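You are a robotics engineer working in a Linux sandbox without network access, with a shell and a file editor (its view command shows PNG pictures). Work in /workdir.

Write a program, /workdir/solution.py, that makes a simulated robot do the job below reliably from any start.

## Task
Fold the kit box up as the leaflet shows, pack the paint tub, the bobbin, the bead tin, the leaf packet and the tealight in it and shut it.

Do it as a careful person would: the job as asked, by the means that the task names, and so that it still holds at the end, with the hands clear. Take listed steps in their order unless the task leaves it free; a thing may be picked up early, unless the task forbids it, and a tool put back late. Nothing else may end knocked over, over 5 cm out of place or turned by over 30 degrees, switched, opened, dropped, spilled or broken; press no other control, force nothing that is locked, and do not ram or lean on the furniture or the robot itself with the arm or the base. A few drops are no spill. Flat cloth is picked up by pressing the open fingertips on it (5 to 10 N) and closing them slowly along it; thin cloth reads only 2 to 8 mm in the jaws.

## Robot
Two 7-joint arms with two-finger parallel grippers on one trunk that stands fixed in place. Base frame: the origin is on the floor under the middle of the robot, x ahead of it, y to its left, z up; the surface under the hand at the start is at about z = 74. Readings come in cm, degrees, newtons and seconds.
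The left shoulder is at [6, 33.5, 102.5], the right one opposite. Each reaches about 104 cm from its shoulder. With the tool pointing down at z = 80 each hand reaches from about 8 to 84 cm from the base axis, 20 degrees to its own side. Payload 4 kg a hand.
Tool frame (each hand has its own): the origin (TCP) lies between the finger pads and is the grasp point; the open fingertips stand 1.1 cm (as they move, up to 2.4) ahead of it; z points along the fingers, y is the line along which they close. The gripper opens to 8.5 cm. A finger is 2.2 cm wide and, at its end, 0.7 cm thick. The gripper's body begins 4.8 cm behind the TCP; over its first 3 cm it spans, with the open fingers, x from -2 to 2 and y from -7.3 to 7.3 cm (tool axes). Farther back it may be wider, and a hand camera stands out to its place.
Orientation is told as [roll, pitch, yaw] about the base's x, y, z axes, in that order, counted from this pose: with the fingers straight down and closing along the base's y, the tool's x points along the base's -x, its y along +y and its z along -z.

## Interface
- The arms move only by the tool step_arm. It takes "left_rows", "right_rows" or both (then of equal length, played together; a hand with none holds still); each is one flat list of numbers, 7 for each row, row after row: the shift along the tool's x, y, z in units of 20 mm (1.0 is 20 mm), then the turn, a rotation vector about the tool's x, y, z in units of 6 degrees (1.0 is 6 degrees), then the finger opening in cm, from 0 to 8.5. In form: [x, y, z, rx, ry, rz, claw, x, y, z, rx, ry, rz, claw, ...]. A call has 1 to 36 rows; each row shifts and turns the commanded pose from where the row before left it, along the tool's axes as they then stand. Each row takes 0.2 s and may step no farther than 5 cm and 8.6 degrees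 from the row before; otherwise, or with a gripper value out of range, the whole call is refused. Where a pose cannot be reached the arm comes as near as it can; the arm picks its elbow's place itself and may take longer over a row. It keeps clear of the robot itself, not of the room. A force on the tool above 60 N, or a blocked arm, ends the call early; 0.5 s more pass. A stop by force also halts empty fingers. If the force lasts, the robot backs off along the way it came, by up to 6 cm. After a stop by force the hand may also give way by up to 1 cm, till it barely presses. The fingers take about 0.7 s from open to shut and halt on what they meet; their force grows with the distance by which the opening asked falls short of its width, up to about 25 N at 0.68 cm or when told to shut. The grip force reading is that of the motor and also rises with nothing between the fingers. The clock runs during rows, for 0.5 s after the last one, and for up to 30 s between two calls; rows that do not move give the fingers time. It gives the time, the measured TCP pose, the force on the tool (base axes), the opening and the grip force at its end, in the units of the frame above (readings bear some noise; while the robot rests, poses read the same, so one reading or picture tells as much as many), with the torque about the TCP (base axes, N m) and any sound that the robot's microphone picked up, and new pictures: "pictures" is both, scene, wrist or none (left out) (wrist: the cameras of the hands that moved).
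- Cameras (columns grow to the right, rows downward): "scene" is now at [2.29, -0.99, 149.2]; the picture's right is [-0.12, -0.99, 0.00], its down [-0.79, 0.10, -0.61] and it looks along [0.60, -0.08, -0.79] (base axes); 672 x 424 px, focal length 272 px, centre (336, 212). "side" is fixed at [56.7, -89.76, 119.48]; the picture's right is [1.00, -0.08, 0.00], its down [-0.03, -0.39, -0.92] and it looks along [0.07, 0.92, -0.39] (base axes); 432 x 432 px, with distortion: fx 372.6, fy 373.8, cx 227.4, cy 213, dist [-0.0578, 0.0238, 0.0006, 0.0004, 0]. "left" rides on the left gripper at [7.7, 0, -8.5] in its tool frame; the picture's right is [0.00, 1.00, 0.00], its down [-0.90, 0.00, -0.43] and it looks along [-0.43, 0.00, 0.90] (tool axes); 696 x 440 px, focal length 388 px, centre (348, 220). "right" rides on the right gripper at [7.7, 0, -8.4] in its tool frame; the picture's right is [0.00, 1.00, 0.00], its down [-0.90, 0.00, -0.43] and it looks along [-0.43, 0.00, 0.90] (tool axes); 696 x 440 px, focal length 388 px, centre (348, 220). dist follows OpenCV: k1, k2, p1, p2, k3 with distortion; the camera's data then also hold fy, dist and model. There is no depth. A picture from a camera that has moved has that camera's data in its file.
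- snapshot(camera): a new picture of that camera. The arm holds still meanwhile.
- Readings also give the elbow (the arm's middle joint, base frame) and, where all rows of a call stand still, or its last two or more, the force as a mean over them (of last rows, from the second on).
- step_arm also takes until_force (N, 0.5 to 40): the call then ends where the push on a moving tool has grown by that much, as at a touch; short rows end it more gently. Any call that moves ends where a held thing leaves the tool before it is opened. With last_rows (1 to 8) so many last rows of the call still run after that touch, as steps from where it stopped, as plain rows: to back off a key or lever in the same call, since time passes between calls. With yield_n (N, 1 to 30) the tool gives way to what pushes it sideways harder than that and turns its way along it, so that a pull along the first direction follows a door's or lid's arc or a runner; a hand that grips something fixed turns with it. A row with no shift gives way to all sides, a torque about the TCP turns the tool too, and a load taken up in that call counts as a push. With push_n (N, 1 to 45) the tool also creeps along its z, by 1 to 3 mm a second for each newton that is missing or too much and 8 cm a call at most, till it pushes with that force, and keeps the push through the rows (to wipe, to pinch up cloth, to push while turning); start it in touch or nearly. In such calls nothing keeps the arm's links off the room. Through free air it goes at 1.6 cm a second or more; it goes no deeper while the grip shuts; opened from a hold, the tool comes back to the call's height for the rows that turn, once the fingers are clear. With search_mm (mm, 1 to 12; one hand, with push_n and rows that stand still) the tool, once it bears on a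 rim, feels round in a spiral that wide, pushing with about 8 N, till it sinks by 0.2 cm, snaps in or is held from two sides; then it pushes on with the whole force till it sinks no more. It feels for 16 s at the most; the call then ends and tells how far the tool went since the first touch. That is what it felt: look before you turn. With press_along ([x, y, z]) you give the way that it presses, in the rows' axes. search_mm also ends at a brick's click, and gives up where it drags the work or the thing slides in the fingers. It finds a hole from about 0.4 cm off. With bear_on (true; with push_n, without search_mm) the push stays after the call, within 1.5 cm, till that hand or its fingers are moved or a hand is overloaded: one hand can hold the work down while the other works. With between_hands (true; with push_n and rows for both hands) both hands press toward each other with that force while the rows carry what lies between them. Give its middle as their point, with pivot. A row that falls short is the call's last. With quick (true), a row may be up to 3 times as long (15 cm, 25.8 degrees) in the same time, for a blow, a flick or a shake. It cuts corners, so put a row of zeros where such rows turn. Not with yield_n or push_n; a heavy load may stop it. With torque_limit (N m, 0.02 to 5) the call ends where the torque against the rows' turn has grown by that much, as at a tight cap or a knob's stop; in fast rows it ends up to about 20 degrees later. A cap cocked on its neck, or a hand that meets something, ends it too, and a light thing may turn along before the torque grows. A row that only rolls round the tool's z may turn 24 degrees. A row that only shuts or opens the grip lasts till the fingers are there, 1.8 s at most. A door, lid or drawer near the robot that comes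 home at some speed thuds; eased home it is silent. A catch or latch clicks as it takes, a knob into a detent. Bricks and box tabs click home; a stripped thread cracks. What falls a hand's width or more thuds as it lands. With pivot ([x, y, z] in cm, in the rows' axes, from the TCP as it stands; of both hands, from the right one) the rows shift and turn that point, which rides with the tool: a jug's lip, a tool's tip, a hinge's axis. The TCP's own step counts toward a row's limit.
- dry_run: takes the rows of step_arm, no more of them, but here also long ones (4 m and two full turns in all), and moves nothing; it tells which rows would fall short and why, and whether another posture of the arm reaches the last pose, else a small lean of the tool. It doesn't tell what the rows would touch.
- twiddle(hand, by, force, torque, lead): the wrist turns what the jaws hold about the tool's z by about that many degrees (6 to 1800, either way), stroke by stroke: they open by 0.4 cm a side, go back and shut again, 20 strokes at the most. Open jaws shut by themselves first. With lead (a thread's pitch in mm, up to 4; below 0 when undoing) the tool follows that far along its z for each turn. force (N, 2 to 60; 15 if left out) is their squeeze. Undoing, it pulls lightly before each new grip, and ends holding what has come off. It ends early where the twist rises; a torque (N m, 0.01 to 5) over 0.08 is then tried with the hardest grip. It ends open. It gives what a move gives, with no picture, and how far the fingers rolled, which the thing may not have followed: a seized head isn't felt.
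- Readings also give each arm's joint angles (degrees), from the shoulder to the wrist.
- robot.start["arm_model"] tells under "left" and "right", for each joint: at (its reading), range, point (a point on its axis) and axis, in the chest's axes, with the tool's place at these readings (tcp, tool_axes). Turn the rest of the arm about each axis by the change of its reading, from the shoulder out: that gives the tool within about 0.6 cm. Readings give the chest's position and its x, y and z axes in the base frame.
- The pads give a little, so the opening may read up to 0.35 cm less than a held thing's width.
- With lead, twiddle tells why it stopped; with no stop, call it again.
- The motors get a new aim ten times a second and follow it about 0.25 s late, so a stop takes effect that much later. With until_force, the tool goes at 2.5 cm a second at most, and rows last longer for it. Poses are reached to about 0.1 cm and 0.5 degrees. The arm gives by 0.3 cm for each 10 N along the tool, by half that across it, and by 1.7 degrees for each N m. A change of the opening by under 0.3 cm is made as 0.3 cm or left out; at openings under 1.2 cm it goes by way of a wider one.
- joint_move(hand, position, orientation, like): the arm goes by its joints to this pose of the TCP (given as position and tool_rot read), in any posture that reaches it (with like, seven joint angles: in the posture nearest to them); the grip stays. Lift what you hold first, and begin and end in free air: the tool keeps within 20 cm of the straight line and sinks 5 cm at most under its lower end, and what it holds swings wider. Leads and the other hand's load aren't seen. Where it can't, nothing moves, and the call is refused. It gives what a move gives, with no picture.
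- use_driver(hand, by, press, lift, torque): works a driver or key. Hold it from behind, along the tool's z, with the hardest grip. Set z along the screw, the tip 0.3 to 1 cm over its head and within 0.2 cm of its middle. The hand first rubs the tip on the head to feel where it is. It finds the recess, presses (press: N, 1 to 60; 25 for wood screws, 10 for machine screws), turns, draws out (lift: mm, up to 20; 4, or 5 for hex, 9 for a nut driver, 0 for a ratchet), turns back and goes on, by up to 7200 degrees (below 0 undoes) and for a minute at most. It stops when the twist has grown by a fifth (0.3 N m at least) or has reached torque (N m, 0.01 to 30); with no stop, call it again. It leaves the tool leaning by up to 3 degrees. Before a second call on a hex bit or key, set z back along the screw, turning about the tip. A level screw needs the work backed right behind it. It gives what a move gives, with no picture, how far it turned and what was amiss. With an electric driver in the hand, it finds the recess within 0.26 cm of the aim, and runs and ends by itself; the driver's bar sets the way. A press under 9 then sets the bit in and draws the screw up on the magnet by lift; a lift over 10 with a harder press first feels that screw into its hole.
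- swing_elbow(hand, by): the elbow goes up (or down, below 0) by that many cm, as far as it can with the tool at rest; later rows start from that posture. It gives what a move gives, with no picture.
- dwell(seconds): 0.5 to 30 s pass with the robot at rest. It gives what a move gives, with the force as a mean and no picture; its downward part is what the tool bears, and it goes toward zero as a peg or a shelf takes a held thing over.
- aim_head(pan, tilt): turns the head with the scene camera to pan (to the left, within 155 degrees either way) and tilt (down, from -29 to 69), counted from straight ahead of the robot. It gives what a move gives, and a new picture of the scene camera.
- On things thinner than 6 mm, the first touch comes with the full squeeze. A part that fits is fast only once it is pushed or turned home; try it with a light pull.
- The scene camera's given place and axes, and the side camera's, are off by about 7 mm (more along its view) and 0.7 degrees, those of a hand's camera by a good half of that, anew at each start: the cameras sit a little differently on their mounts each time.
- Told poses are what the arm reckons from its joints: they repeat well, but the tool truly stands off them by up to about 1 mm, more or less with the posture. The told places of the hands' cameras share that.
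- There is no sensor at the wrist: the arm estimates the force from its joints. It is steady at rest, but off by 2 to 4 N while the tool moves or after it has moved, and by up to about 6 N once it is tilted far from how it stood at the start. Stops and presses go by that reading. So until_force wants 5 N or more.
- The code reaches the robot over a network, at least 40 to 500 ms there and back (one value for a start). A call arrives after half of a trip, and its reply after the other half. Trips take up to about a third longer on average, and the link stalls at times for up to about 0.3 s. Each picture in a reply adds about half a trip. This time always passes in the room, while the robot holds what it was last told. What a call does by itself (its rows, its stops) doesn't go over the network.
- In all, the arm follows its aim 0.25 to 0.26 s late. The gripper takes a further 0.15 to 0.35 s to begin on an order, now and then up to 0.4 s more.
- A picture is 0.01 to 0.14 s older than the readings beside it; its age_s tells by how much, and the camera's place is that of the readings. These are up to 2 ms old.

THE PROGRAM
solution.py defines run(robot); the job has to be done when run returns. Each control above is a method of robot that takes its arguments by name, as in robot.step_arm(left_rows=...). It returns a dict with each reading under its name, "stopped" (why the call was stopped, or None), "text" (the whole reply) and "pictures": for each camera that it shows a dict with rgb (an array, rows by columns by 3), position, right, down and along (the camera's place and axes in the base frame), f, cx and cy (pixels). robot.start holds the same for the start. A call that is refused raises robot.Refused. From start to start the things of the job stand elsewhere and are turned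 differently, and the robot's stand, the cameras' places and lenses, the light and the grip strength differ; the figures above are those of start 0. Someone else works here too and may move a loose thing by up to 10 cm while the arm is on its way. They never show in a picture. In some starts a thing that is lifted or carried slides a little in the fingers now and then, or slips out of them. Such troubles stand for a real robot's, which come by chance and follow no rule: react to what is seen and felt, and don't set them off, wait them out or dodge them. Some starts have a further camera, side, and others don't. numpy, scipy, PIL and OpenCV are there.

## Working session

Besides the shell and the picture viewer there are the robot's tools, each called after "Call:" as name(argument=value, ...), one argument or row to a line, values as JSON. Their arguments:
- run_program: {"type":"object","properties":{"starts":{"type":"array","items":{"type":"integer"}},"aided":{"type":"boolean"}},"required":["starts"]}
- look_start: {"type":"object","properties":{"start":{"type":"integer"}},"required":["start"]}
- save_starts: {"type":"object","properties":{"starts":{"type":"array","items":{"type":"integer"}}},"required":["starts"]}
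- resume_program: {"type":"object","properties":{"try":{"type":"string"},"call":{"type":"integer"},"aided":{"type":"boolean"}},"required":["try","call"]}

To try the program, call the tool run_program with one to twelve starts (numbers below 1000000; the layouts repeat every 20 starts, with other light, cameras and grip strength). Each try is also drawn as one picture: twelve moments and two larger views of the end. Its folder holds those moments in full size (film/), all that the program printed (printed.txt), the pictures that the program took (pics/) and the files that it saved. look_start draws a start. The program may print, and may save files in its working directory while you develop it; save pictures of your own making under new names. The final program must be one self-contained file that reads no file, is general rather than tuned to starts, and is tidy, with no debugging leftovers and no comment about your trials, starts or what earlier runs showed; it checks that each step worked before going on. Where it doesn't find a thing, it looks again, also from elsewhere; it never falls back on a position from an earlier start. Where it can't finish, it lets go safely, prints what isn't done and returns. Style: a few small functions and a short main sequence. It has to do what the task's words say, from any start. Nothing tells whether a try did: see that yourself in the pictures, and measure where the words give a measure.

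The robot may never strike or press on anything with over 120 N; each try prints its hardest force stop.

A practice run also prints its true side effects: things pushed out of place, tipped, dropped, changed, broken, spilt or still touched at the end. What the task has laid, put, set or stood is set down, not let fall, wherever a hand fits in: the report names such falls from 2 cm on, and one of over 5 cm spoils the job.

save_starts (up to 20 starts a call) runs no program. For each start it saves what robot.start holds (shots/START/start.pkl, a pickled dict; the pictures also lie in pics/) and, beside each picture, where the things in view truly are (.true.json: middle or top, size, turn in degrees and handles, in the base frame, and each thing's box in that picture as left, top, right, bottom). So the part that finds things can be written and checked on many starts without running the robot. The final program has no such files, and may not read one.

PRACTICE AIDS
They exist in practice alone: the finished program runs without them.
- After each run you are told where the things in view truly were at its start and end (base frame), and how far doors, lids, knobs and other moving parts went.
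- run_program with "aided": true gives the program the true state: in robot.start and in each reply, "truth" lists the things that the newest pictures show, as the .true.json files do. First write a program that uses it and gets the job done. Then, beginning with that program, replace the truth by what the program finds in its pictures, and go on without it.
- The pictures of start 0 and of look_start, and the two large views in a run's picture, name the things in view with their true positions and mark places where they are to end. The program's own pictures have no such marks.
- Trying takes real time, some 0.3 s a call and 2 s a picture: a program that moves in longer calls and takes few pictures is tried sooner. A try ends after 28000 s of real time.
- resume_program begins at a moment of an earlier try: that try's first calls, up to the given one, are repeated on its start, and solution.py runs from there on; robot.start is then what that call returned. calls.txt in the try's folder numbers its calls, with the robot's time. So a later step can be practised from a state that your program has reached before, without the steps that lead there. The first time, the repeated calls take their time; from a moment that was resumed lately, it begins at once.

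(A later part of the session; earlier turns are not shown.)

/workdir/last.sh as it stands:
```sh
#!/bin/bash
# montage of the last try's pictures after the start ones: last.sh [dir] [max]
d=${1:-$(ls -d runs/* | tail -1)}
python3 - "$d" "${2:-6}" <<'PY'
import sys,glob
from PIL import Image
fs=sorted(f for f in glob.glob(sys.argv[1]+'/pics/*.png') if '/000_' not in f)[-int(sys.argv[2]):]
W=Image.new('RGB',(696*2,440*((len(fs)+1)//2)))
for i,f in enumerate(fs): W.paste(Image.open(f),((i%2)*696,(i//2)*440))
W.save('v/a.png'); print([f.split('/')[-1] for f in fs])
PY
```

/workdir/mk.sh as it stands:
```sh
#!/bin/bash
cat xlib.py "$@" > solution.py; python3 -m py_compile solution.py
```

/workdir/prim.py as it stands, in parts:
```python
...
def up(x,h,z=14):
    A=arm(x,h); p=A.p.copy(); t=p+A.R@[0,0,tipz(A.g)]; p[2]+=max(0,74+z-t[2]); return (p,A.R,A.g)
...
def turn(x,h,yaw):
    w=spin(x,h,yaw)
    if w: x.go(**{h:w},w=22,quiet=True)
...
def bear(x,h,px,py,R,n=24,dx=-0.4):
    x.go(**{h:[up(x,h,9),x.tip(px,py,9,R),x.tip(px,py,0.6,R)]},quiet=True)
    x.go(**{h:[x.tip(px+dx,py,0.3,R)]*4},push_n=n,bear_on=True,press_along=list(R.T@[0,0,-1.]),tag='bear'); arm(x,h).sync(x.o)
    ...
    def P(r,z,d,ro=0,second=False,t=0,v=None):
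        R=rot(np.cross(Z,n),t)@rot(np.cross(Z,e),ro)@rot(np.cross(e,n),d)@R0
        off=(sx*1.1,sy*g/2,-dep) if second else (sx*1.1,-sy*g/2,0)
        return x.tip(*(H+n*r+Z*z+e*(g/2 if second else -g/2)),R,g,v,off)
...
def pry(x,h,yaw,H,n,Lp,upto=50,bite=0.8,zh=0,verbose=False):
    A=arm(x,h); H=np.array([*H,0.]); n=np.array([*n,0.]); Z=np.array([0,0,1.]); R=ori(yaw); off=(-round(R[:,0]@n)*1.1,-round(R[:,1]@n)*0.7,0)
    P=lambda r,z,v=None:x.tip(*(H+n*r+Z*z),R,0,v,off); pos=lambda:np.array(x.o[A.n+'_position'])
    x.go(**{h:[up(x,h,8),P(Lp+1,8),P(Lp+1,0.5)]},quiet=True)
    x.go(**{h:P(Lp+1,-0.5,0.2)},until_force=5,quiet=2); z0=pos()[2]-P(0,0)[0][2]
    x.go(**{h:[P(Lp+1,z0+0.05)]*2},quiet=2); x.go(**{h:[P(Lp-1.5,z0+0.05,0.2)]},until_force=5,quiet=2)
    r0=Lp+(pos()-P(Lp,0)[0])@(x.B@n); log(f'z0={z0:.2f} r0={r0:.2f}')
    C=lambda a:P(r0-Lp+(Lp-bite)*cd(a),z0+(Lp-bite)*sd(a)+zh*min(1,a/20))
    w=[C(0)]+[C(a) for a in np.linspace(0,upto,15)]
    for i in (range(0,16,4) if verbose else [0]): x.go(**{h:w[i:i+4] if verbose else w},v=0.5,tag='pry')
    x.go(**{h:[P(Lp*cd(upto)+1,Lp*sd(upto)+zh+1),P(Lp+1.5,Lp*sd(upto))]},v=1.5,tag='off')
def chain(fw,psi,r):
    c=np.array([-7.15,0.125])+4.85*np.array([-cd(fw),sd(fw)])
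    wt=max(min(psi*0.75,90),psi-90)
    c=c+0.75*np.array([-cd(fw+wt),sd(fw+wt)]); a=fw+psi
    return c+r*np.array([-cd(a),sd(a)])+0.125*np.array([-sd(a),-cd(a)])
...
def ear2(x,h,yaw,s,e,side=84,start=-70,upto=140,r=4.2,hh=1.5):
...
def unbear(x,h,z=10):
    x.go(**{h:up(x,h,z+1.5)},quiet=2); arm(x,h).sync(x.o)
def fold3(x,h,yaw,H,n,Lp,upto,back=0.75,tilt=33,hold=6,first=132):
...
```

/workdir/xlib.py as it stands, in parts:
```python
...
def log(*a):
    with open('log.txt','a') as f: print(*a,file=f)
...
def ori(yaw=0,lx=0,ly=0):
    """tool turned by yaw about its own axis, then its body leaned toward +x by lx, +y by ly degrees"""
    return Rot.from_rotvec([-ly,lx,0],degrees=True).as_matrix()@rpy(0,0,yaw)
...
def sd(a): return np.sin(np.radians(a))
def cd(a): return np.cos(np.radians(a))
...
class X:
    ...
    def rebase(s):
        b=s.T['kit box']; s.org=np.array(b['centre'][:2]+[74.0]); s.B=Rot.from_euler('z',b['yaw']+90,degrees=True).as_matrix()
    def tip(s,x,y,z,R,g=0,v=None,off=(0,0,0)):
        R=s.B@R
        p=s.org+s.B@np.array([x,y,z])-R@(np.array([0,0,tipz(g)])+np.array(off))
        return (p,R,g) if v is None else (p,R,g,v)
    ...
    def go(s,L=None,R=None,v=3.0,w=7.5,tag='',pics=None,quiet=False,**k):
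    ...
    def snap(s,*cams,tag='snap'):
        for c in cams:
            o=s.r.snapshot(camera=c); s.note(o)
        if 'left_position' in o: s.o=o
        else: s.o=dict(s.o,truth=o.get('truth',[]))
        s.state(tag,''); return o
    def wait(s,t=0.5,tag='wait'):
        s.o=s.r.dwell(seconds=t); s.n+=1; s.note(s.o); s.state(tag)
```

Call:
run_program(
  starts=[9],
  aided=true,
)

```text
start 9: the program ran to its end; ended at 168 s after 57 calls; force stops 0; side effects: none; picture: runs/028_start9/film.png
truly, at the start (base frame, cm): kit box middle [52.5, -18.0, 74.1], turned -90.0 degrees; paint tub middle [61.0, 16.0, 76.4], turned -90.0 degrees; kit box inside top [52.7, -18.0, 74.3], turned -90.0 degrees; bobbin middle [61.0, 6.0, 76.1], turned -90.0 degrees; bead tin middle [53.5, 11.0, 76.0], turned -90.0 degrees; leaf packet middle [46.0, 16.0, 75.9], turned -90.0 degrees; tealight middle [46.0, 5.5, 76.4], turned -90.0 degrees; kit box right side middle [52.5, -30.1, 74.1], turned to 0.0 degrees (shut 90.0, open 0.0); kit box right front ear middle [42.8, -30.1, 74.1], turned to -0.0 degrees (shut 90.0, open 0.0); goods work board middle [53.5, 11.0, 74.4], turned -90.0 degrees; kit box front wall middle [42.9, -18.0, 74.1], turned to -0.0 degrees (shut 90.0, open 0.0); kit box wall top middle [40.1, -18.0, 74.1], turned to -0.0 degrees (shut 90.0, open 0.0); kit box inner wall middle [37.4, -18.0, 74.1], turned to -0.0 degrees (shut 90.0, open 0.0); kit box right back ear middle [62.1, -30.1, 74.1], turned to 0.0 degrees (shut 90.0, open 0.0); kit box back wall middle [62.2, -18.0, 74.1], turned to -0.0 degrees (shut 90.0, open 0.0); kit box left side middle [52.5, -5.9, 74.1], turned to 0.0 degrees (shut 90.0, open 0.0)
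truly, at the end (base frame, cm): kit box middle [52.5, -18.1, 74.2], turned -90.0 degrees; paint tub middle [61.0, 16.0, 76.4], turned -90.0 degrees; kit box inside top [52.6, -18.1, 74.3], turned -90.0 degrees; bobbin middle [61.0, 6.0, 76.1], turned -90.0 degrees; bead tin middle [53.5, 11.0, 76.0], turned -90.0 degrees; leaf packet middle [46.0, 16.0, 75.9], turned -90.0 degrees; tealight middle [46.0, 5.5, 76.4], turned -90.0 degrees; kit box right back ear middle [60.0, -25.6, 77.0], turned to 74.3 degrees (shut 90.0, open 0.0); kit box right side middle [52.4, -28.1, 76.6], turned to 80.0 degrees (shut 90.0, open 0.0); kit box left side middle [52.5, -5.9, 74.2], turned to 0.0 degrees (shut 90.0, open 0.0); kit box back wall middle [62.1, -18.1, 74.2], turned to -0.0 degrees (shut 90.0, open 0.0); kit box right lid wing middle [71.5, -29.2, 74.2], turned to 0.0 degrees (shut 90.0, open 0.0); kit box right front ear middle [44.8, -25.3, 77.1], turned to 74.5 degrees (shut 90.0, open 0.0); kit box front wall middle [42.8, -18.0, 74.2], turned to 0.0 degrees (shut 90.0, open 0.0); kit box left back ear middle [62.1, -6.0, 74.2], turned to 0.0 degrees (shut 90.0, open 0.0); kit box lid middle [71.2, -18.1, 74.1], turned to 0.0 degrees (shut 90.0, open 0.0)
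truly, parts that move: kit box right side turns from 90 (shut) to 0 (open) degrees: 0 at the start, 0 to 152.2 on the way, 80 at the end; kit box right front ear turns from 90 (shut) to 0 (open) degrees: -0 at the start, -49.8 to 144.5 on the way, 74.5 at the end; kit box front wall turns from 90 (shut) to 0 (open) degrees: -0 at the start, -0 to -0 on the way, 0 at the end; kit box wall top turns from 90 (shut) to 0 (open) degrees: -0 at the start, -0 to -0 on the way, -0 at the end; kit box inner wall turns from 90 (shut) to 0 (open) degrees: -0 at the start, -0 to -0 on the way, -0 at the end; kit box right back ear turns from 90 (shut) to 0 (open) degrees: 0 at the start, -49.8 to 143.4 on the way, 74.3 at the end; kit box back wall turns from 90 (shut) to 0 (open) degrees: -0 at the start, -0 to -0 on the way, -0 at the end; kit box left side turns from 90 (shut) to 0 (open) degrees: 0 at the start, 0 to 0 on the way, 0 at the end
```

```bash
cd /workdir; cat $(ls -d runs/*|tail -1)/log.txt | cut -c1-170
```

```text
[bear] #3 L(-0.08,6.04,0.10) e(0.3,0.1,-0.2) F(-3.4,5.3,21.8) |  box(0.0,0.0,0.1) y0  
z0=-0.02 r0=4.82
[pry] #8 R(0.04,-13.68,3.33) e(0.0,-0.8,0.2) F(0.4,-12.2,5.5) | RS=44 box(0.0,0.0,0.1) y0  
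[off] #9 R(-0.08,-16.65,3.63) F(1.0,0.0,-1.2) | RS=18 box(0.0,0.0,0.1) y0  
[fold] #11 R(0.06,-7.59,2.99) F(2.9,-3.0,2.7) | RS=130 box(0.1,0.0,0.1) y0  
seen 130.8 r 4.17
[over] #12 R(0.03,-7.25,2.71) F(0.5,-4.2,3.2) | RS=136 RFE=-2 RBE=-2 box(0.1,0.0,0.1) y0  
seen 136.8 r 4.19
[over] #13 R(0.03,-6.92,2.36) e(0.1,-0.2,0.5) F(-1.3,-7.6,10.7) | RS=143 RFE=-17 RBE=-17 box(0.1,0.0,0.1) y0  
seen 143.4 r 4.20
[over] #14 R(0.04,-6.82,2.16) e(0.1,-0.2,0.7) F(-1.2,-7.6,12.4) | RS=147 RFE=-28 RBE=-28 box(0.1,0.0,0.1) y0  
seen 146.4 r 4.16
[over] #15 R(0.06,-6.76,2.12) e(0.1,-0.2,0.8) F(-1.1,-7.3,13.9) | RS=148 RFE=-31 RBE=-31 box(0.1,0.0,0.1) y0  
seen 147.4 r 4.17
[wait] #16 L(-0.03,5.98,0.11) F(-3.2,4.7,23.2) R(0.04,-6.62,1.89) e(0.1,-0.0,0.5) F(0.5,-4.5,9.9) | RS=152 RFE=-50 RBE=-50 box(0.1,-0.1,0.1) y0  
seen 151.1 r 4.17
[release] #17 R(0.01,-13.70,6.46) F(1.3,-0.7,0.2) | RS=90 RFE=-24 RBE=-24 box(0.1,-0.1,0.1) y0  
[look] #18 R(-0.01,-14.08,14.06) F(0.3,-1.1,-0.3) |  box(0.1,-0.1,0.1) y0  
[bear] #23 R(0.06,-4.91,0.61) e(0.4,0.1,0.3) F(0.9,-0.8,24.2) |  box(0.1,0.0,0.1) y0  
z0=-0.16 r0=3.84
[pry] #28 L(0.04,11.97,2.81) F(-1.1,-1.2,-0.3) |  box(0.0,0.0,0.1) y0  
[off] #29 L(0.06,16.80,3.66) F(-0.5,-1.1,1.1) |  box(0.0,0.0,0.1) y0  
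[fold] #31 L(0.09,7.63,2.73) F(0.2,0.4,-0.6) |  box(0.0,-0.1,0.1) y0  
seen 132.9 r 3.96
[over] #32 L(0.12,7.25,2.33) F(0.1,-1.1,0.6) |  box(0.0,-0.1,0.1) y0  
seen 140.9 r 3.95
[over] #33 L(-0.06,6.79,1.99) F(0.9,-0.3,-0.1) |  box(0.0,-0.1,0.1) y0  
seen 148.7 r 4.11
[wait] #34 L(-0.04,6.79,2.01) F(0.9,-0.4,-0.1) R(-0.04,-4.91,0.61) F(1.1,-0.8,24.3) |  box(0.0,-0.1,0.1) y0  
seen 148.4 r 4.12
[release] #35 L(0.09,13.69,6.37) F(0.2,0.0,-1.5) |  box(0.0,-0.1,0.1) y0  
[wait] #36 L(0.07,13.71,6.37) F(0.3,0.1,-1.4) R(-0.04,-4.91,0.61) F(1.2,-0.7,24.1) |  box(0.0,-0.1,0.1) y0  
[ear] #38 L(-4.51,6.00,1.73) F(0.2,-0.5,1.4) |  box(0.0,0.0,0.1) y0  
[release] #39 L(-9.81,7.02,7.80) F(-0.9,-0.3,-1.8) |  box(0.0,0.0,0.1) y0  
[ear] #41 L(4.63,6.05,1.87) F(0.6,-1.0,0.4) |  box(0.0,0.0,0.1) y0  
[release] #42 L(9.98,7.06,7.77) F(0.5,-1.0,-0.9) |  box(0.0,0.0,0.1) y0  
[bear] #48 L(0.08,5.06,0.49) e(0.5,0.1,0.2) F(0.1,1.8,22.9) |  box(-0.1,0.0,0.1) y0  
[ear] #50 R(-4.53,-5.98,1.88) F(-0.3,0.4,-1.2) | RS=83 RFE=144 box(0.0,0.0,0.1) y0  
[release] #51 R(-9.91,-6.90,7.74) F(0.3,-1.2,-0.6) | RS=80 RFE=75 box(0.0,0.0,0.1) y0  
[ear] #53 R(4.57,-5.93,1.93) F(1.6,-0.4,-1.7) | RS=84 RBE=143 box(0.0,0.0,0.1) y0  
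[release] #54 R(9.95,-7.06,7.85) F(1.3,0.0,-0.4) | RS=80 RBE=74 box(0.0,0.0,0.1) y0  
[] #56 L(-0.11,5.00,19.96) F(-0.1,-0.7,-0.4) R(9.97,-7.00,20.01) F(2.1,-1.0,-0.8) |  box(0.0,0.0,0.2) y0  
[snap] #56 |  box(0.0,0.0,0.2) y0  
```

```bash
cd /workdir; cat > e12.py <<'EOF'
def run(robot):
    x=X(robot); T=x.tip; x.L.yaw=270; x.rebase()
    bear(x,'L',0,5,ori(270,0,20)); x.rebase()
    R=ori(0,0,-25)
    def C(a,r=4.2): return T(0,-9.65-r*cd(a)-0.125*sd(a),0.125+r*sd(a),R,0,None,(0,0.7,0))
    R2=ori(0,0,0)
    def D(a,r=4.2): return T(0,-9.65-r*cd(a)+0.125*sd(a),0.125+r*sd(a),R2,0,None,(0,-0.7,0))
    def push_in(a,t=0.5):
        x.go(R=[C(50,8),C(55)],quiet=2); x.go(R=[C(q) for q in np.linspace(60,a,8)],v=0.4,tag=f'in{a}'); x.wait(t)
        x.go(R=[C(q) for q in np.linspace(a,55,12)],v=0.4,tag='rel'); x.wait(5); x.go(R=C(55,8),quiet=2)
    def push_out(a):
        x.go(R=[D(100,8),D(100)],quiet=2); x.go(R=[D(q) for q in np.linspace(95,a,8)],v=0.4,tag=f'out{a}')
        x.go(R=[D(q) for q in np.linspace(a,100,12)],v=0.4,tag='rel'); x.wait(5); x.go(R=D(100,8),quiet=2)
    x.go(R=T(0,-14,12,ori()),pics='wrist',tag='look')
    push_in(90); push_in(98,6); push_out(75); push_out(65); push_in(92)
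EOF
./mk.sh prim.py e12.py; tail -3 runs/028_start9/calls.txt
```

```text
55 164.6 s step_arm
56 166.6 s step_arm
57 167.3 s snapshot
```

Call:
resume_program(
  try="028_start9",
  call=57,
  aided=true,
)

```text
start 9: the program ran to its end; ended at 256 s after 31 calls; force stops 0; side effects: kit box is still touched; picture: runs/029_start9/film.png
truly, at the start (base frame, cm): kit box middle [52.5, -18.0, 74.1], turned -90.0 degrees; paint tub middle [61.0, 16.0, 76.4], turned -90.0 degrees; kit box inside top [52.7, -18.0, 74.3], turned -90.0 degrees; bobbin middle [61.0, 6.0, 76.1], turned -90.0 degrees; bead tin middle [53.5, 11.0, 76.0], turned -90.0 degrees; leaf packet middle [46.0, 16.0, 75.9], turned -90.0 degrees; tealight middle [46.0, 5.5, 76.4], turned -90.0 degrees; kit box right side middle [52.5, -30.1, 74.1], turned to 0.0 degrees (shut 90.0, open 0.0); kit box right front ear middle [42.8, -30.1, 74.1], turned to -0.0 degrees (shut 90.0, open 0.0); goods work board middle [53.5, 11.0, 74.4], turned -90.0 degrees; kit box front wall middle [42.9, -18.0, 74.1], turned to -0.0 degrees (shut 90.0, open 0.0); kit box wall top middle [40.1, -18.0, 74.1], turned to -0.0 degrees (shut 90.0, open 0.0); kit box inner wall middle [37.4, -18.0, 74.1], turned to -0.0 degrees (shut 90.0, open 0.0); kit box right back ear middle [62.1, -30.1, 74.1], turned to 0.0 degrees (shut 90.0, open 0.0); kit box back wall middle [62.2, -18.0, 74.1], turned to -0.0 degrees (shut 90.0, open 0.0); kit box left side middle [52.5, -5.9, 74.1], turned to 0.0 degrees (shut 90.0, open 0.0)
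truly, at the end (base frame, cm): kit box middle [52.5, -18.2, 74.1], turned -90.0 degrees; paint tub middle [61.0, 16.0, 76.4], turned -90.0 degrees; kit box inside top [52.7, -18.2, 74.3], turned -90.0 degrees; bobbin middle [61.0, 6.0, 76.1], turned -90.0 degrees; bead tin middle [53.5, 11.0, 76.0], turned -90.0 degrees; leaf packet middle [46.0, 16.0, 75.9], turned -90.0 degrees; tealight middle [46.0, 5.5, 76.4], turned -90.0 degrees; kit box left side middle [52.6, -6.1, 74.1], turned to 0.0 degrees (shut 90.0, open 0.0); kit box right side middle [52.4, -27.8, 76.6], turned to 90.6 degrees (shut 90.0, open 0.0); kit box back wall middle [62.1, -18.3, 74.1], turned to 0.0 degrees (shut 90.0, open 0.0); kit box left back ear middle [62.1, -6.2, 74.2], turned to 0.0 degrees (shut 90.0, open 0.0); kit box front wall middle [42.9, -18.1, 74.2], turned to -0.0 degrees (shut 90.0, open 0.0); kit box left front ear middle [42.8, -6.0, 74.2], turned to 0.0 degrees (shut 90.0, open 0.0); kit box right back ear middle [60.0, -25.2, 76.6], turned to 74.2 degrees (shut 90.0, open 0.0); kit box right front ear middle [44.8, -25.0, 76.6], turned to 74.5 degrees (shut 90.0, open 0.0); kit box wall top middle [40.1, -18.1, 74.2], turned to 0.0 degrees (shut 90.0, open 0.0)
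truly, parts that move: kit box right side turns from 90 (shut) to 0 (open) degrees: 0 at the start, 0 to 152.2 on the way, 90.6 at the end; kit box right front ear turns from 90 (shut) to 0 (open) degrees: -0 at the start, -49.8 to 144.5 on the way, 74.5 at the end; kit box front wall turns from 90 (shut) to 0 (open) degrees: -0 at the start, -0 to -0 on the way, -0 at the end; kit box wall top turns from 90 (shut) to 0 (open) degrees: -0 at the start, -0 to -0 on the way, 0 at the end; kit box inner wall turns from 90 (shut) to 0 (open) degrees: -0 at the start, -0 to -0 on the way, -0 at the end; kit box right back ear turns from 90 (shut) to 0 (open) degrees: 0 at the start, -49.8 to 143.4 on the way, 74.2 at the end; kit box back wall turns from 90 (shut) to 0 (open) degrees: -0 at the start, -0 to -0 on the way, 0 at the end; kit box left side turns from 90 (shut) to 0 (open) degrees: 0 at the start, 0 to 0 on the way, 0 at the end
```

```bash
cd /workdir; cat $(ls -d runs/*|tail -1)/log.txt | sed 's/box(.*//; s/L([^|]*R(/R(/' | cut -c1-170
```

```text
[bear] #2 L(0.03,5.05,0.52) e(0.4,0.1,0.2) F(-1.7,3.3,23.8) | RS=80 RFE=74 RBE=74 
[look] #3 R(-0.01,-14.00,12.07) F(1.1,0.1,-0.2) |  
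[in90] #5 R(0.05,-10.43,4.13) F(1.2,-1.3,0.6) | RS=88 
[wait] #6 R(0.04,-10.45,4.14) F(1.6,-1.1,1.2) |  
[rel] #7 R(0.08,-12.83,3.28) F(1.2,-0.2,-0.7) |  
[wait] #8 R(0.08,-12.80,3.29) F(1.1,-0.2,-0.8) |  
[in98] #11 R(0.07,-10.12,4.12) e(0.1,-0.3,0.1) F(0.4,-6.1,1.1) | RS=92 
[wait] #12 R(0.08,-10.11,4.12) e(0.1,-0.3,0.1) F(0.7,-5.9,0.8) |  
[rel] #13 R(0.05,-12.77,3.36) F(1.8,1.3,-0.2) | RS=91 
[wait] #14 R(0.05,-12.75,3.37) F(1.7,1.4,-0.3) |  
[out75] #17 R(0.02,-9.97,4.26) F(0.9,-0.2,0.5) | RS=74 
[rel] #18 R(0.08,-8.10,4.25) F(1.5,0.0,0.0) |  
[wait] #19 R(0.05,-8.08,4.28) F(1.1,-0.1,-0.3) |  
[out65] #22 R(0.06,-10.64,4.06) F(2.4,0.0,1.7) | RS=66 
[rel] #23 R(0.08,-8.11,4.24) F(0.6,-0.1,-1.6) | RS=79 
[wait] #24 R(0.05,-8.07,4.26) F(1.4,-0.4,-1.4) |  
[in92] #27 R(0.07,-10.23,4.13) F(0.3,-0.1,0.6) | RS=92 
[wait] #28 R(0.06,-10.24,4.13) F(0.8,0.1,1.4) |  
[rel] #29 R(0.01,-12.78,3.32) F(0.9,0.4,0.0) | RS=91 
[wait] #30 R(0.02,-12.76,3.33) F(0.9,0.4,0.0) |  
```

```bash
cd /workdir
python3 - <<'EOF'
s=open('/workdir/prim.py').read()
s=s.replace("x.go(**{h:[P(Lp+1,z0+0.05)]*2},quiet=2); x.go(**{h:[P(Lp-1.5,z0+0.05,0.2)]},until_force=5,quiet=2)","x.go(**{h:[P(Lp+1,z0-0.08)]*2},quiet=2); x.go(**{h:[P(Lp-1.5,z0-0.08,0.2)]},until_force=7,quiet=2)")
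s+='''
def nudge(x,h,s,a,r=4.2):
    """set the side s (+1 left) to angle a: from inside if a<88 else from outside"""
    if a<88:
        R=ori(0); D=lambda a,r=r:x.tip(0,s*(9.65+r*cd(a)-0.125*sd(a)),0.125+r*sd(a),R,0,None,(0,s*0.7,0))
        x.go(**{h:[up(x,h,8),D(108,8),D(108)]+[D(q) for q in np.linspace(100,a,5)]+[D(95),D(95,8)]},v=1.5,tag='out')
    else:
        R=ori(0,0,s*20); C=lambda a,r=r:x.tip(0,s*(9.65+r*cd(a)+0.125*sd(a)),0.125+r*sd(a),R,0,None,(0,-s*0.7,0))
        x.go(**{h:[up(x,h,8),C(55,9),C(58)]+[C(q) for q in np.linspace(70,a,6)]+[C(a)]*3+[C(75),C(70,8)]},v=1.5,tag='in')
'''
open('/workdir/prim.py','w').write(s)
EOF
cat > e13.py <<'EOF'
def run(robot):
    x=X(robot); T=x.tip
    x.go(L=T(0,8,12,ori(0,0,25)),R=T(0,-18,12,ori()),quiet=True,pics='both')
    bear(x,'L',0,6,ori(0,0,25)); x.rebase()
    pry(x,'R',0,(0,-9.65),(0,-1),4.85); x.rebase(); fold3(x,'R',0,(0,-9.65),(0,-1),4.85,148,hold=4); nudge(x,'R',-1,80)
    x.go(R=T(0,-14,14,ori()),pics='wrist',tag='look')
    unbear(x,'L'); x.go(L=T(0,15,9,ori(0,0,7)),quiet=True); turn(x,'R',-270)
    bear(x,'R',0,-5,ori(-270,0,-20)); x.rebase()
    pry(x,'L',0,(0,9.65),(0,1),4.85); x.rebase(); fold3(x,'L',0,(0,9.65),(0,1),4.85,148,hold=4); nudge(x,'L',1,80)
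    x.rebase()
    ear2(x,'L',0,1,-1,80,-50); ear2(x,'L',0,1,1,80,-50); nudge(x,'L',1,95)
    unbear(x,'R'); x.go(R=T(0,-14,12,ori(-270)),L=T(0,10,14,ori()),quiet=True); turn(x,'R',0); turn(x,'L',270)
    bear(x,'L',0,5,ori(270,0,20)); x.rebase()
    ear2(x,'R',0,-1,-1,80,-50); ear2(x,'R',0,-1,1,80,-50); nudge(x,'R',-1,95)
    unbear(x,'L'); x.go(R=T(2,-10,20,ori(0,0,-20)),L=T(-10,10,20,ori(270)),quiet=True); turn(x,'L',0); turn(x,'R',-270); x.snap('side','scene')
EOF
./mk.sh prim.py e13.py
```

```text
(no output)
```

Call:
run_program(
  starts=[9],
  aided=true,
)

```text
start 9: the program ran to its end; ended at 194 s after 65 calls; force stops 0; side effects: none; picture: runs/030_start9/film.png
truly, at the start (base frame, cm): kit box middle [52.5, -18.0, 74.1], turned -90.0 degrees; paint tub middle [61.0, 16.0, 76.4], turned -90.0 degrees; kit box inside top [52.7, -18.0, 74.3], turned -90.0 degrees; bobbin middle [61.0, 6.0, 76.1], turned -90.0 degrees; bead tin middle [53.5, 11.0, 76.0], turned -90.0 degrees; leaf packet middle [46.0, 16.0, 75.9], turned -90.0 degrees; tealight middle [46.0, 5.5, 76.4], turned -90.0 degrees; kit box right side middle [52.5, -30.1, 74.1], turned to 0.0 degrees (shut 90.0, open 0.0); kit box right front ear middle [42.8, -30.1, 74.1], turned to -0.0 degrees (shut 90.0, open 0.0); goods work board middle [53.5, 11.0, 74.4], turned -90.0 degrees; kit box front wall middle [42.9, -18.0, 74.1], turned to -0.0 degrees (shut 90.0, open 0.0); kit box wall top middle [40.1, -18.0, 74.1], turned to -0.0 degrees (shut 90.0, open 0.0); kit box inner wall middle [37.4, -18.0, 74.1], turned to -0.0 degrees (shut 90.0, open 0.0); kit box right back ear middle [62.1, -30.1, 74.1], turned to 0.0 degrees (shut 90.0, open 0.0); kit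 box back wall middle [62.2, -18.0, 74.1], turned to -0.0 degrees (shut 90.0, open 0.0); kit box left side middle [52.5, -5.9, 74.1], turned to 0.0 degrees (shut 90.0, open 0.0)
truly, at the end (base frame, cm): kit box middle [52.6, -18.2, 74.2], turned -91.0 degrees; paint tub middle [61.0, 16.0, 76.4], turned -90.0 degrees; kit box inside top [52.8, -18.2, 74.3], turned -91.0 degrees; bobbin middle [61.0, 6.0, 76.1], turned -90.0 degrees; bead tin middle [53.5, 11.0, 76.0], turned -90.0 degrees; leaf packet middle [46.0, 16.0, 75.9], turned -90.0 degrees; tealight middle [46.0, 5.5, 76.4], turned -90.0 degrees; kit box right side middle [52.5, -27.9, 76.6], turned to 89.7 degrees (shut 90.0, open 0.0); kit box left front ear middle [45.1, -11.1, 76.8], turned to 74.2 degrees (shut 90.0, open 0.0); kit box right back ear middle [60.1, -25.3, 76.6], turned to 74.6 degrees (shut 90.0, open 0.0); kit box right front ear middle [45.1, -24.9, 76.6], turned to 77.9 degrees (shut 90.0, open 0.0); kit box left side middle [52.8, -8.4, 76.6], turned to 86.8 degrees (shut 90.0, open 0.0); kit box front wall middle [43.0, -18.1, 74.2], turned to 0.0 degrees (shut 90.0, open 0.0); kit box wall top middle [40.2, -18.0, 74.2], turned to -0.0 degrees (shut 90.0, open 0.0); kit box inner wall middle [37.5, -18.0, 74.2], turned to -0.0 degrees (shut 90.0, open 0.0); kit box back wall middle [62.2, -18.3, 74.2], turned to 0.0 degrees (shut 90.0, open 0.0)
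truly, parts that move: kit box right side turns from 90 (shut) to 0 (open) degrees: 0 at the start, 0 to 151.5 on the way, 89.7 at the end; kit box right front ear turns from 90 (shut) to 0 (open) degrees: -0 at the start, -47.1 to 149.8 on the way, 77.9 at the end; kit box front wall turns from 90 (shut) to 0 (open) degrees: -0 at the start, -0 to -0 on the way, 0 at the end; kit box wall top turns from 90 (shut) to 0 (open) degrees: -0 at the start, -0 to -0 on the way, -0 at the end; kit box inner wall turns from 90 (shut) to 0 (open) degrees: -0 at the start, -0 to -0 on the way, -0 at the end; kit box right back ear turns from 90 (shut) to 0 (open) degrees: 0 at the start, -47 to 144.2 on the way, 74.6 at the end; kit box back wall turns from 90 (shut) to 0 (open) degrees: -0 at the start, -0 to -0 on the way, 0 at the end; kit box left side turns from 90 (shut) to 0 (open) degrees: 0 at the start, 0 to 146.4 on the way, 86.8 at the end
```

```bash
cd /workdir; cat $(ls -d runs/*|tail -1)/log.txt | grep -v seen| sed 's/box(.*//; s/L([^|]*R(/R(/' | cut -c1-170; tail -3 $(ls -d runs/*|tail -1)/calls.txt
```

```text
[bear] #3 L(-0.19,5.92,0.10) e(0.2,-0.1,-0.2) F(-3.9,5.3,23.1) |  
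z0=-0.02 r0=4.85
[pry] #8 R(0.09,-13.82,3.18) e(0.1,-0.8,0.1) F(1.6,-11.5,5.2) | RS=41 
[off] #9 R(0.01,-16.67,3.60) F(0.4,0.4,-0.3) | RS=16 
[fold] #11 R(0.06,-7.60,2.84) F(3.8,-3.1,1.8) | RS=131 
[over] #12 R(0.03,-7.35,2.57) F(2.4,-3.9,5.2) | RS=136 RFE=-4 RBE=-4 
[over] #13 R(-0.00,-7.06,2.27) e(0.0,-0.4,0.3) F(-1.0,-9.7,10.0) | RS=143 RFE=-18 RBE=-18 
[over] #14 R(0.02,-6.88,2.06) e(0.1,-0.5,0.4) F(-1.6,-11.8,11.0) | RS=147 RFE=-28 RBE=-28 
[over] #15 R(0.02,-6.85,2.03) e(0.1,-0.5,0.4) F(-1.4,-11.3,10.7) | RFE=-32 RBE=-32 
[wait] #16 R(0.04,-6.75,1.85) e(0.1,-0.4,0.2) F(-0.2,-9.6,8.1) | RS=152 RFE=-47 RBE=-47 
[release] #17 R(-0.02,-13.64,6.36) F(0.9,-1.2,-0.1) | RS=89 RFE=-22 RBE=-22 
[out] #18 R(-0.05,-8.08,8.02) F(1.9,-0.5,-0.8) | RS=79 
[look] #19 R(-0.05,-14.03,13.90) F(2.2,-0.6,-1.8) |  
[bear] #24 R(-0.05,-4.95,0.60) e(0.3,0.0,0.3) F(0.3,-0.5,23.7) |  
z0=-0.16 r0=4.86
[pry] #29 L(0.15,13.63,3.21) e(0.1,0.6,0.3) F(-0.9,9.9,5.0) | LS=44 
[off] #30 L(0.01,16.69,3.81) F(0.2,-1.5,1.2) | LS=18 
[fold] #32 L(0.08,7.58,3.10) F(3.0,0.9,2.3) | LS=127 
[over] #33 L(0.07,7.16,2.73) e(0.1,-0.0,0.2) F(2.1,2.1,3.0) | LS=134 
[over] #34 L(0.04,6.83,2.39) e(0.1,0.0,0.6) F(1.1,3.2,7.9) | LS=141 LFE=-12 LBE=-12 
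[over] #35 L(0.05,6.70,2.25) e(0.1,-0.1,0.8) F(0.8,2.6,10.3) | LS=144 LFE=-20 LBE=-19 
[over] #36 L(0.06,6.65,2.14) e(0.2,-0.2,0.9) F(0.4,1.4,11.7) | LS=145 LFE=-24 LBE=-24 
[wait] #37 R(-0.04,-4.93,0.61) F(0.8,-2.2,23.3) | LS=146 LFE=-28 LBE=-28 
[release] #38 L(-0.01,13.68,6.60) F(0.5,-0.8,-0.4) | LS=86 LFE=-12 LBE=-12 
[out] #39 L(-0.02,8.05,8.22) F(-0.7,-1.0,0.2) | LS=84 
[ear] #41 L(-4.54,6.19,2.35) F(-1.4,-0.1,1.1) | LS=83 LFE=144 
[release] #42 L(-9.90,7.87,8.09) F(0.9,-0.7,1.2) | LS=81 LFE=74 
[ear] #44 L(4.51,6.11,2.39) F(1.5,-1.9,-1.0) | LBE=141 
[release] #45 L(9.89,7.82,8.17) F(-0.4,-0.4,-0.8) | LS=78 LBE=73 
[in] #46 L(-0.02,13.16,7.44) F(-0.5,0.2,-1.3) | LS=87 
[bear] #52 L(-0.11,4.93,0.52) e(0.3,-0.0,0.2) F(-2.4,4.3,23.4) |  
[ear] #54 R(-4.58,-6.20,2.27) F(-0.6,0.1,1.0) | RS=89 RFE=150 
[release] #55 R(-9.94,-7.92,8.00) F(0.9,0.1,-0.7) | RS=85 RFE=78 
[ear] #57 R(4.58,-6.23,2.22) F(1.0,0.7,-0.7) | RS=82 RBE=144 
[release] #58 R(9.91,-7.84,8.08) F(0.8,-0.2,-0.7) | RS=78 RBE=75 
[in] #59 R(0.03,-13.27,7.33) F(1.2,0.2,-0.6) | RS=90 
[snap] #63 |  
63 192.7 s step_arm
64 193.0 s snapshot
65 193.5 s snapshot
```

```bash
cd /workdir; cat >> prim.py <<'EOF'
def front_up(x,h,Y,psi_end=75):
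    pry(x,h,0,(-12,Y),(-1,0),5.4,50,zh=0.5); x.rebase()
    P=lambda X_,z,v=None:x.tip(X_,Y,z,ori(0),0,v,(-1.1,0,0))
    x.go(**{h:[P(-18.5,3),P(-18.5,0.3),P(-16.7,0.3,0.5)]},quiet=2)
    def E(fw,psi,d=1.2):
        e=chain(fw,psi,4.65); return P(e[0]+0.4,e[1]-d)
    x.go(**{h:[E(2,20),E(5,27),E(9,33),E(14,38),E(20,40)]+[E(a,40,np.interp(a,[35,55],[1.2,1.6])) for a in range(25,61,5)]+[P(*chain(a,40,2.9)) for a in range(65,96,5)]},v=1,tag='up90')
    x.go(**{h:[P(*chain(92,q,np.interp(q,[40,70],[2.9,3.6]))) for q in range(45,psi_end+1,5)]},v=0.5,tag='pre-roll'); x.wait(2)
    x.go(**{h:[P(*chain(92,40,3.4)),P(*chain(70,35,3.4)),P(*chain(40,20,3.4)),P(-17,11)]},v=1.5,tag='release')
EOF
cat > e14.py <<'EOF'
def run(robot):
    x=X(robot); T=x.tip; x.rebase(); Y=2; x.R.yaw=-270; x.L.yaw=0
    turn(x,'R',-180)
    bear(x,'R',4,-2.5,ori(-180,15,-22)); x.rebase()
    front_up(x,'L',Y)
    turn(x,'L',270); x.snap('side','left')
EOF
./mk.sh prim.py e14.py
```

```text
(no output)
```

Call:
resume_program(
  try="030_start9",
  call=65,
  aided=true,
)

```text
start 9: the program ran to its end; ended at 237 s after 17 calls; force stops 0; side effects: kit box is still touched; kit box right side is still touched; kit box right back ear is still touched; picture: runs/031_start9/film.png
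truly, at the start (base frame, cm): kit box middle [52.5, -18.0, 74.1], turned -90.0 degrees; paint tub middle [61.0, 16.0, 76.4], turned -90.0 degrees; kit box inside top [52.7, -18.0, 74.3], turned -90.0 degrees; bobbin middle [61.0, 6.0, 76.1], turned -90.0 degrees; bead tin middle [53.5, 11.0, 76.0], turned -90.0 degrees; leaf packet middle [46.0, 16.0, 75.9], turned -90.0 degrees; tealight middle [46.0, 5.5, 76.4], turned -90.0 degrees; kit box right side middle [52.5, -30.1, 74.1], turned to 0.0 degrees (shut 90.0, open 0.0); kit box right front ear middle [42.8, -30.1, 74.1], turned to -0.0 degrees (shut 90.0, open 0.0); goods work board middle [53.5, 11.0, 74.4], turned -90.0 degrees; kit box front wall middle [42.9, -18.0, 74.1], turned to -0.0 degrees (shut 90.0, open 0.0); kit box wall top middle [40.1, -18.0, 74.1], turned to -0.0 degrees (shut 90.0, open 0.0); kit box inner wall middle [37.4, -18.0, 74.1], turned to -0.0 degrees (shut 90.0, open 0.0); kit box right back ear middle [62.1, -30.1, 74.1], turned to 0.0 degrees (shut 90.0, open 0.0); kit box back wall middle [62.2, -18.0, 74.1], turned to -0.0 degrees (shut 90.0, open 0.0); kit box left side middle [52.5, -5.9, 74.1], turned to 0.0 degrees (shut 90.0, open 0.0)
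truly, at the end (base frame, cm): kit box middle [52.8, -18.2, 74.1], turned -91.0 degrees; paint tub middle [61.0, 16.0, 76.4], turned -90.0 degrees; kit box inside top [53.0, -18.2, 74.3], turned -91.0 degrees; bobbin middle [61.0, 6.0, 76.1], turned -90.0 degrees; bead tin middle [53.5, 11.0, 76.0], turned -90.0 degrees; leaf packet middle [46.0, 16.0, 75.9], turned -90.0 degrees; tealight middle [46.0, 5.5, 76.4], turned -90.0 degrees; kit box right back ear middle [60.5, -25.8, 76.9], turned to 67.3 degrees (shut 90.0, open 0.0); kit box back wall middle [62.4, -18.4, 74.1], turned to 0.0 degrees (shut 90.0, open 0.0); kit box right side middle [52.6, -28.1, 76.6], turned to 82.1 degrees (shut 90.0, open 0.0); kit box inner wall middle [42.0, -17.9, 80.9], turned to 3.0 degrees (shut 90.0, open 0.0); kit box left back ear middle [60.6, -10.9, 76.9], turned to 72.7 degrees (shut 90.0, open 0.0); kit box wall top middle [42.4, -17.9, 78.2], turned to 29.9 degrees (shut 90.0, open 0.0); kit box right front ear middle [45.3, -25.1, 77.0], turned to 80.5 degrees (shut 90.0, open 0.0); kit box front wall middle [44.0, -18.0, 76.0], turned to 49.2 degrees (shut 90.0, open 0.0); kit box left side middle [53.0, -8.2, 76.6], turned to 81.8 degrees (shut 90.0, open 0.0)
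truly, parts that move: kit box right side turns from 90 (shut) to 0 (open) degrees: 0 at the start, 0 to 151.5 on the way, 82.1 at the end; kit box right front ear turns from 90 (shut) to 0 (open) degrees: -0 at the start, -47.1 to 149.8 on the way, 80.5 at the end; kit box front wall turns from 90 (shut) to 0 (open) degrees: -0 at the start, -0 to 91.3 on the way, 49.2 at the end; kit box wall top turns from 90 (shut) to 0 (open) degrees: -0 at the start, -0 to 56.8 on the way, 29.9 at the end; kit box inner wall turns from 90 (shut) to 0 (open) degrees: -0 at the start, -0 to 15.1 on the way, 3 at the end; kit box right back ear turns from 90 (shut) to 0 (open) degrees: 0 at the start, -47 to 144.2 on the way, 67.3 at the end; kit box back wall turns from 90 (shut) to 0 (open) degrees: -0 at the start, -0 to -0 on the way, 0 at the end; kit box left side turns from 90 (shut) to 0 (open) degrees: 0 at the start, 0 to 146.4 on the way, 81.8 at the end
```

```bash
cd /workdir; cat > lg.sh <<'EOF'
#!/bin/bash
d=$(ls -d runs/*|tail -1); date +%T; grep -v seen $d/log.txt | sed 's/box(0.0,0.0,0.[12]) y-\?[01] //; s/L([^|]*R(/R(/' | cut -c1-${1:-190}; echo $d $(tail -1 $d/calls.txt)
EOF
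chmod +x lg.sh; ./lg.sh
```

```text
07:12:06
[bear] #3 R(4.15,-2.57,0.56) e(0.5,-0.0,0.3) F(0.0,0.2,24.1) | LS=87 RS=90 LFE=74 RFE=78 LBE=73 RBE=75  
z0=-0.20 r0=5.39
[pry] #8 L(-16.70,2.07,3.76) e(-0.6,0.1,-0.1) F(-9.1,3.2,4.0) | WT=32 IW=15 box(0.2,0.0,0.1) y-1  
[off] #9 L(-19.99,2.02,3.98) F(0.9,0.2,1.3) | WT=10 IW=-0 box(0.2,0.0,0.1) y-1  
[up90] #11 L(-5.44,1.95,7.88) F(-3.2,-1.5,3.9) | RS=83 LFE=87 RFE=88 RBE=68 FW=81 WT=48 IW=12  
[pre-roll] #12 L(-3.82,1.98,6.55) e(0.1,0.0,0.2) F(-0.9,-2.2,6.0) | LS=82 LFE=102 RFE=99 FW=91 WT=57 IW=14  
[wait] #13 R(4.16,-2.58,0.51) F(4.9,-1.9,24.4) |   
[release] #14 L(-18.15,2.00,11.01) F(0.5,-1.5,0.8) | RFE=81 FW=49 WT=30 IW=3  
[snap] #15 |   
runs/031_start9 82 236.6 s snapshot
```

```bash
cd /workdir; cat >> prim.py <<'EOF'
def roll(x,h,Y,yaw,g=3.4):
    R=ori(yaw); sg=np.sign(R[0,1])
    P=lambda X_,z,g=g,o=0.7:x.tip(X_,Y,z,R,g,None,(0,sg*(g/2+o),0))
    x.go(**{h:[P(-15,11),P(-15,11),P(-14,7.5)]},quiet=True)
    x.go(**{h:[P(*chain(a,35,2.9)) for a in range(45,96,5)]},v=1,tag='up90')
    for qs in ((40,45,50,55,60),(65,70,75),(80,85,90)):
        x.go(**{h:[P(*chain(92,q,np.interp(q,[40,70],[2.9,3.4]))) for q in qs]},v=0.5,tag=f'roll{qs[-1]}')
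    for z in (4.6,3.9,3.0,2.0):
        x.go(**{h:P(-7.3+g,z,g,0)},v=0.3,tag=f'z{z}')
    for q in (2.7,2.0,1.4,0.8,0):
        x.go(**{h:[P(-7.3+max(q,0.9)/2+q/2,2.0,q,0)]*3},tag=f'g{q}')
EOF
cat > e15.py <<'EOF'
def run(robot):
    x=X(robot); T=x.tip; x.rebase(); Y=2; x.R.yaw=-180; x.L.yaw=270
    unbear(x,'R',5); x.go(R=T(3,-1.5,6,ori(-180,12,-18)),quiet=True)
    bear(x,'R',3,-1.5,ori(-180,12,-18)); x.rebase()
    roll(x,'L',Y,270); x.snap('side','left')
    x.go(L=[(x.L.p,x.L.R,3)]*3,tag='open'); x.go(L=up(x,'L',15),pics='wrist',tag='up'); x.wait(2)
EOF
./mk.sh prim.py e15.py
```

```text
(no output)
```

Call:
resume_program(
  try="031_start9",
  call=82,
  aided=true,
)

```text
start 9: the program ran to its end; ended at 276 s after 23 calls; force stops 0; side effects: kit box is still touched; picture: runs/032_start9/film.png
truly, at the start (base frame, cm): kit box middle [52.5, -18.0, 74.1], turned -90.0 degrees; paint tub middle [61.0, 16.0, 76.4], turned -90.0 degrees; kit box inside top [52.7, -18.0, 74.3], turned -90.0 degrees; bobbin middle [61.0, 6.0, 76.1], turned -90.0 degrees; bead tin middle [53.5, 11.0, 76.0], turned -90.0 degrees; leaf packet middle [46.0, 16.0, 75.9], turned -90.0 degrees; tealight middle [46.0, 5.5, 76.4], turned -90.0 degrees; kit box right side middle [52.5, -30.1, 74.1], turned to 0.0 degrees (shut 90.0, open 0.0); kit box right front ear middle [42.8, -30.1, 74.1], turned to -0.0 degrees (shut 90.0, open 0.0); goods work board middle [53.5, 11.0, 74.4], turned -90.0 degrees; kit box front wall middle [42.9, -18.0, 74.1], turned to -0.0 degrees (shut 90.0, open 0.0); kit box wall top middle [40.1, -18.0, 74.1], turned to -0.0 degrees (shut 90.0, open 0.0); kit box inner wall middle [37.4, -18.0, 74.1], turned to -0.0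 degrees (shut 90.0, open 0.0); kit box right back ear middle [62.1, -30.1, 74.1], turned to 0.0 degrees (shut 90.0, open 0.0); kit box back wall middle [62.2, -18.0, 74.1], turned to -0.0 degrees (shut 90.0, open 0.0); kit box left side middle [52.5, -5.9, 74.1], turned to 0.0 degrees (shut 90.0, open 0.0)
truly, at the end (base frame, cm): kit box middle [52.8, -18.1, 74.1], turned -91.0 degrees; paint tub middle [61.0, 16.0, 76.4], turned -90.0 degrees; kit box inside top [53.0, -18.1, 74.3], turned -91.0 degrees; bobbin middle [61.0, 6.0, 76.1], turned -90.0 degrees; bead tin middle [53.5, 11.0, 76.0], turned -90.0 degrees; leaf packet middle [46.0, 16.0, 75.9], turned -90.0 degrees; tealight middle [46.0, 5.5, 76.4], turned -90.0 degrees; kit box right back ear middle [60.5, -25.4, 76.6], turned to 67.3 degrees (shut 90.0, open 0.0); kit box back wall middle [62.4, -18.3, 74.1], turned to 0.0 degrees (shut 90.0, open 0.0); kit box right side middle [52.6, -27.8, 76.6], turned to 89.3 degrees (shut 90.0, open 0.0); kit box left back ear middle [60.6, -11.1, 76.8], turned to 72.7 degrees (shut 90.0, open 0.0); kit box inner wall middle [44.8, -18.0, 80.1], turned to 35.5 degrees (shut 90.0, open 0.0); kit box front wall middle [44.1, -18.0, 76.1], turned to 51.8 degrees (shut 90.0, open 0.0); kit box left side middle [53.0, -8.3, 76.6], turned to 86.4 degrees (shut 90.0, open 0.0); kit box wall top middle [42.7, -17.9, 78.3], turned to 56.8 degrees (shut 90.0, open 0.0); kit box left front ear middle [45.8, -11.1, 76.8], turned to 84.5 degrees (shut 90.0, open 0.0)
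truly, parts that move: kit box right side turns from 90 (shut) to 0 (open) degrees: 0 at the start, 0 to 90.5 on the way, 89.3 at the end; kit box right front ear turns from 90 (shut) to 0 (open) degrees: -0 at the start, -0 to 98.9 on the way, 86.8 at the end; kit box front wall turns from 90 (shut) to 0 (open) degrees: -0 at the start, -0 to 91.5 on the way, 51.8 at the end; kit box wall top turns from 90 (shut) to 0 (open) degrees: -0 at the start, -0 to 98.5 on the way, 56.8 at the end; kit box inner wall turns from 90 (shut) to 0 (open) degrees: -0 at the start, -0 to 63.9 on the way, 35.5 at the end; kit box right back ear turns from 90 (shut) to 0 (open) degrees: 0 at the start, 0 to 74.6 on the way, 67.3 at the end; kit box back wall turns from 90 (shut) to 0 (open) degrees: -0 at the start, -0 to -0 on the way, 0 at the end; kit box left side turns from 90 (shut) to 0 (open) degrees: 0 at the start, 0 to 90.4 on the way, 86.4 at the end
```

```bash
cd /workdir; ./lg.sh
```

```text
07:15:21
[bear] #4 R(3.00,-1.49,0.45) e(0.4,-0.0,0.1) F(-0.2,-1.3,23.1) | LS=82 RS=82 RFE=80 LBE=73 RBE=67 FW=49 WT=30 IW=3 box(0.0,0.1,0.1) y-1  
[up90] #6 L(-7.01,2.00,7.90) F(-2.0,-0.6,0.8) g3.36 | LFE=94 RFE=93 FW=90 WT=39 IW=6  
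[roll60] #7 L(-6.09,2.01,7.23) F(-1.3,-0.3,3.8) g3.4 | LFE=98 RFE=98 FW=91 WT=48 IW=8  
[roll75] #8 L(-5.45,2.00,6.61) e(0.0,-0.0,0.3) F(0.3,-0.6,5.5) g3.48 | RFE=99 WT=53 IW=12  
[roll90] #9 L(-5.19,2.02,5.69) e(0.1,0.0,0.4) F(-0.3,-0.3,6.5) g3.48 | RS=84 WT=64 IW=16  
[z4.6] #10 L(-5.51,2.01,4.98) e(0.1,0.0,0.4) F(-0.2,0.1,6.3) g3.4 | RS=87 RFE=98 WT=77  
[z3.9] #11 L(-5.61,2.01,4.59) e(-0.0,0.0,0.7) F(-3.2,0.8,10.8) g3.48 | RS=88 WT=80 IW=20  
[z3.0] #12 L(-5.64,1.98,3.59) e(-0.0,-0.0,0.6) F(-3.8,1.5,9.0) g3.52 | LS=90 RS=90 LFE=93 RFE=93 WT=97  
[z2.0] #13 L(-5.65,1.97,2.70) e(-0.1,-0.0,0.7) F(-3.7,1.3,10.8) g3.6 | LFE=91 RFE=92 WT=98 IW=35  
[g2.7] #14 L(-6.01,1.97,2.52) e(-0.1,-0.0,0.5) F(-3.1,1.1,9.0) g2.72 | LFE=90 RFE=90 FW=90 IW=43  
[g2.0] #15 L(-6.35,1.93,2.37) e(-0.1,-0.1,0.4) F(-0.8,0.8,6.2) g2.0 | IW=58  
[g1.4] #16 L(-6.46,1.95,2.38) e(0.1,-0.0,0.4) F(1.9,-1.5,3.7) g1.92 | FW=89 WT=97 IW=61  
[g0.8] #17 L(-6.50,1.96,2.38) e(0.3,-0.0,0.4) F(5.1,-1.4,3.2) g1.88 | IW=63  
[g0] #18 L(-6.51,1.96,2.38) e(0.3,-0.0,0.4) F(4.9,-1.4,3.1) g1.88 | WT=96  
[snap] #18 | IW=64  
[open] #19 L(-6.43,1.94,2.60) e(0.4,-0.1,0.5) F(1.1,-0.3,1.4) g3.08 | RFE=90 FW=88 WT=93 IW=52  
[up] #20 L(-6.91,1.94,15.00) F(0.2,-0.4,0.9) g3.04 | LS=86 RS=89 RFE=87 FW=52 WT=57 IW=36  
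[wait] #21 R(3.01,-1.56,0.45) F(-0.1,-1.2,23.3) |   
runs/032_start9 105 275.9 s dwell
```

```bash
cd /workdir; ./last.sh "" 4; cat runs/032_start9/printed.txt | head; python3 -c "
from PIL import Image
import glob
f=sorted(glob.glob('runs/032_start9/film/*'));print(f)"
```

```text
['112_left.png', '133_side.png', '135_left.png', '137_left.png']
['runs/032_start9/film/00_193s.png', 'runs/032_start9/film/01_203s.png', 'runs/032_start9/film/02_203s.png', 'runs/032_start9/film/03_215s.png', 'runs/032_start9/film/04_228s.png', 'runs/032_start9/film/05_228s.png', 'runs/032_start9/film/06_241s.png', 'runs/032_start9/film/07_241s.png', 'runs/032_start9/film/08_254s.png', 'runs/032_start9/film/09_268s.png', 'runs/032_start9/film/10_268s.png', 'runs/032_start9/film/11_276s.png']
```

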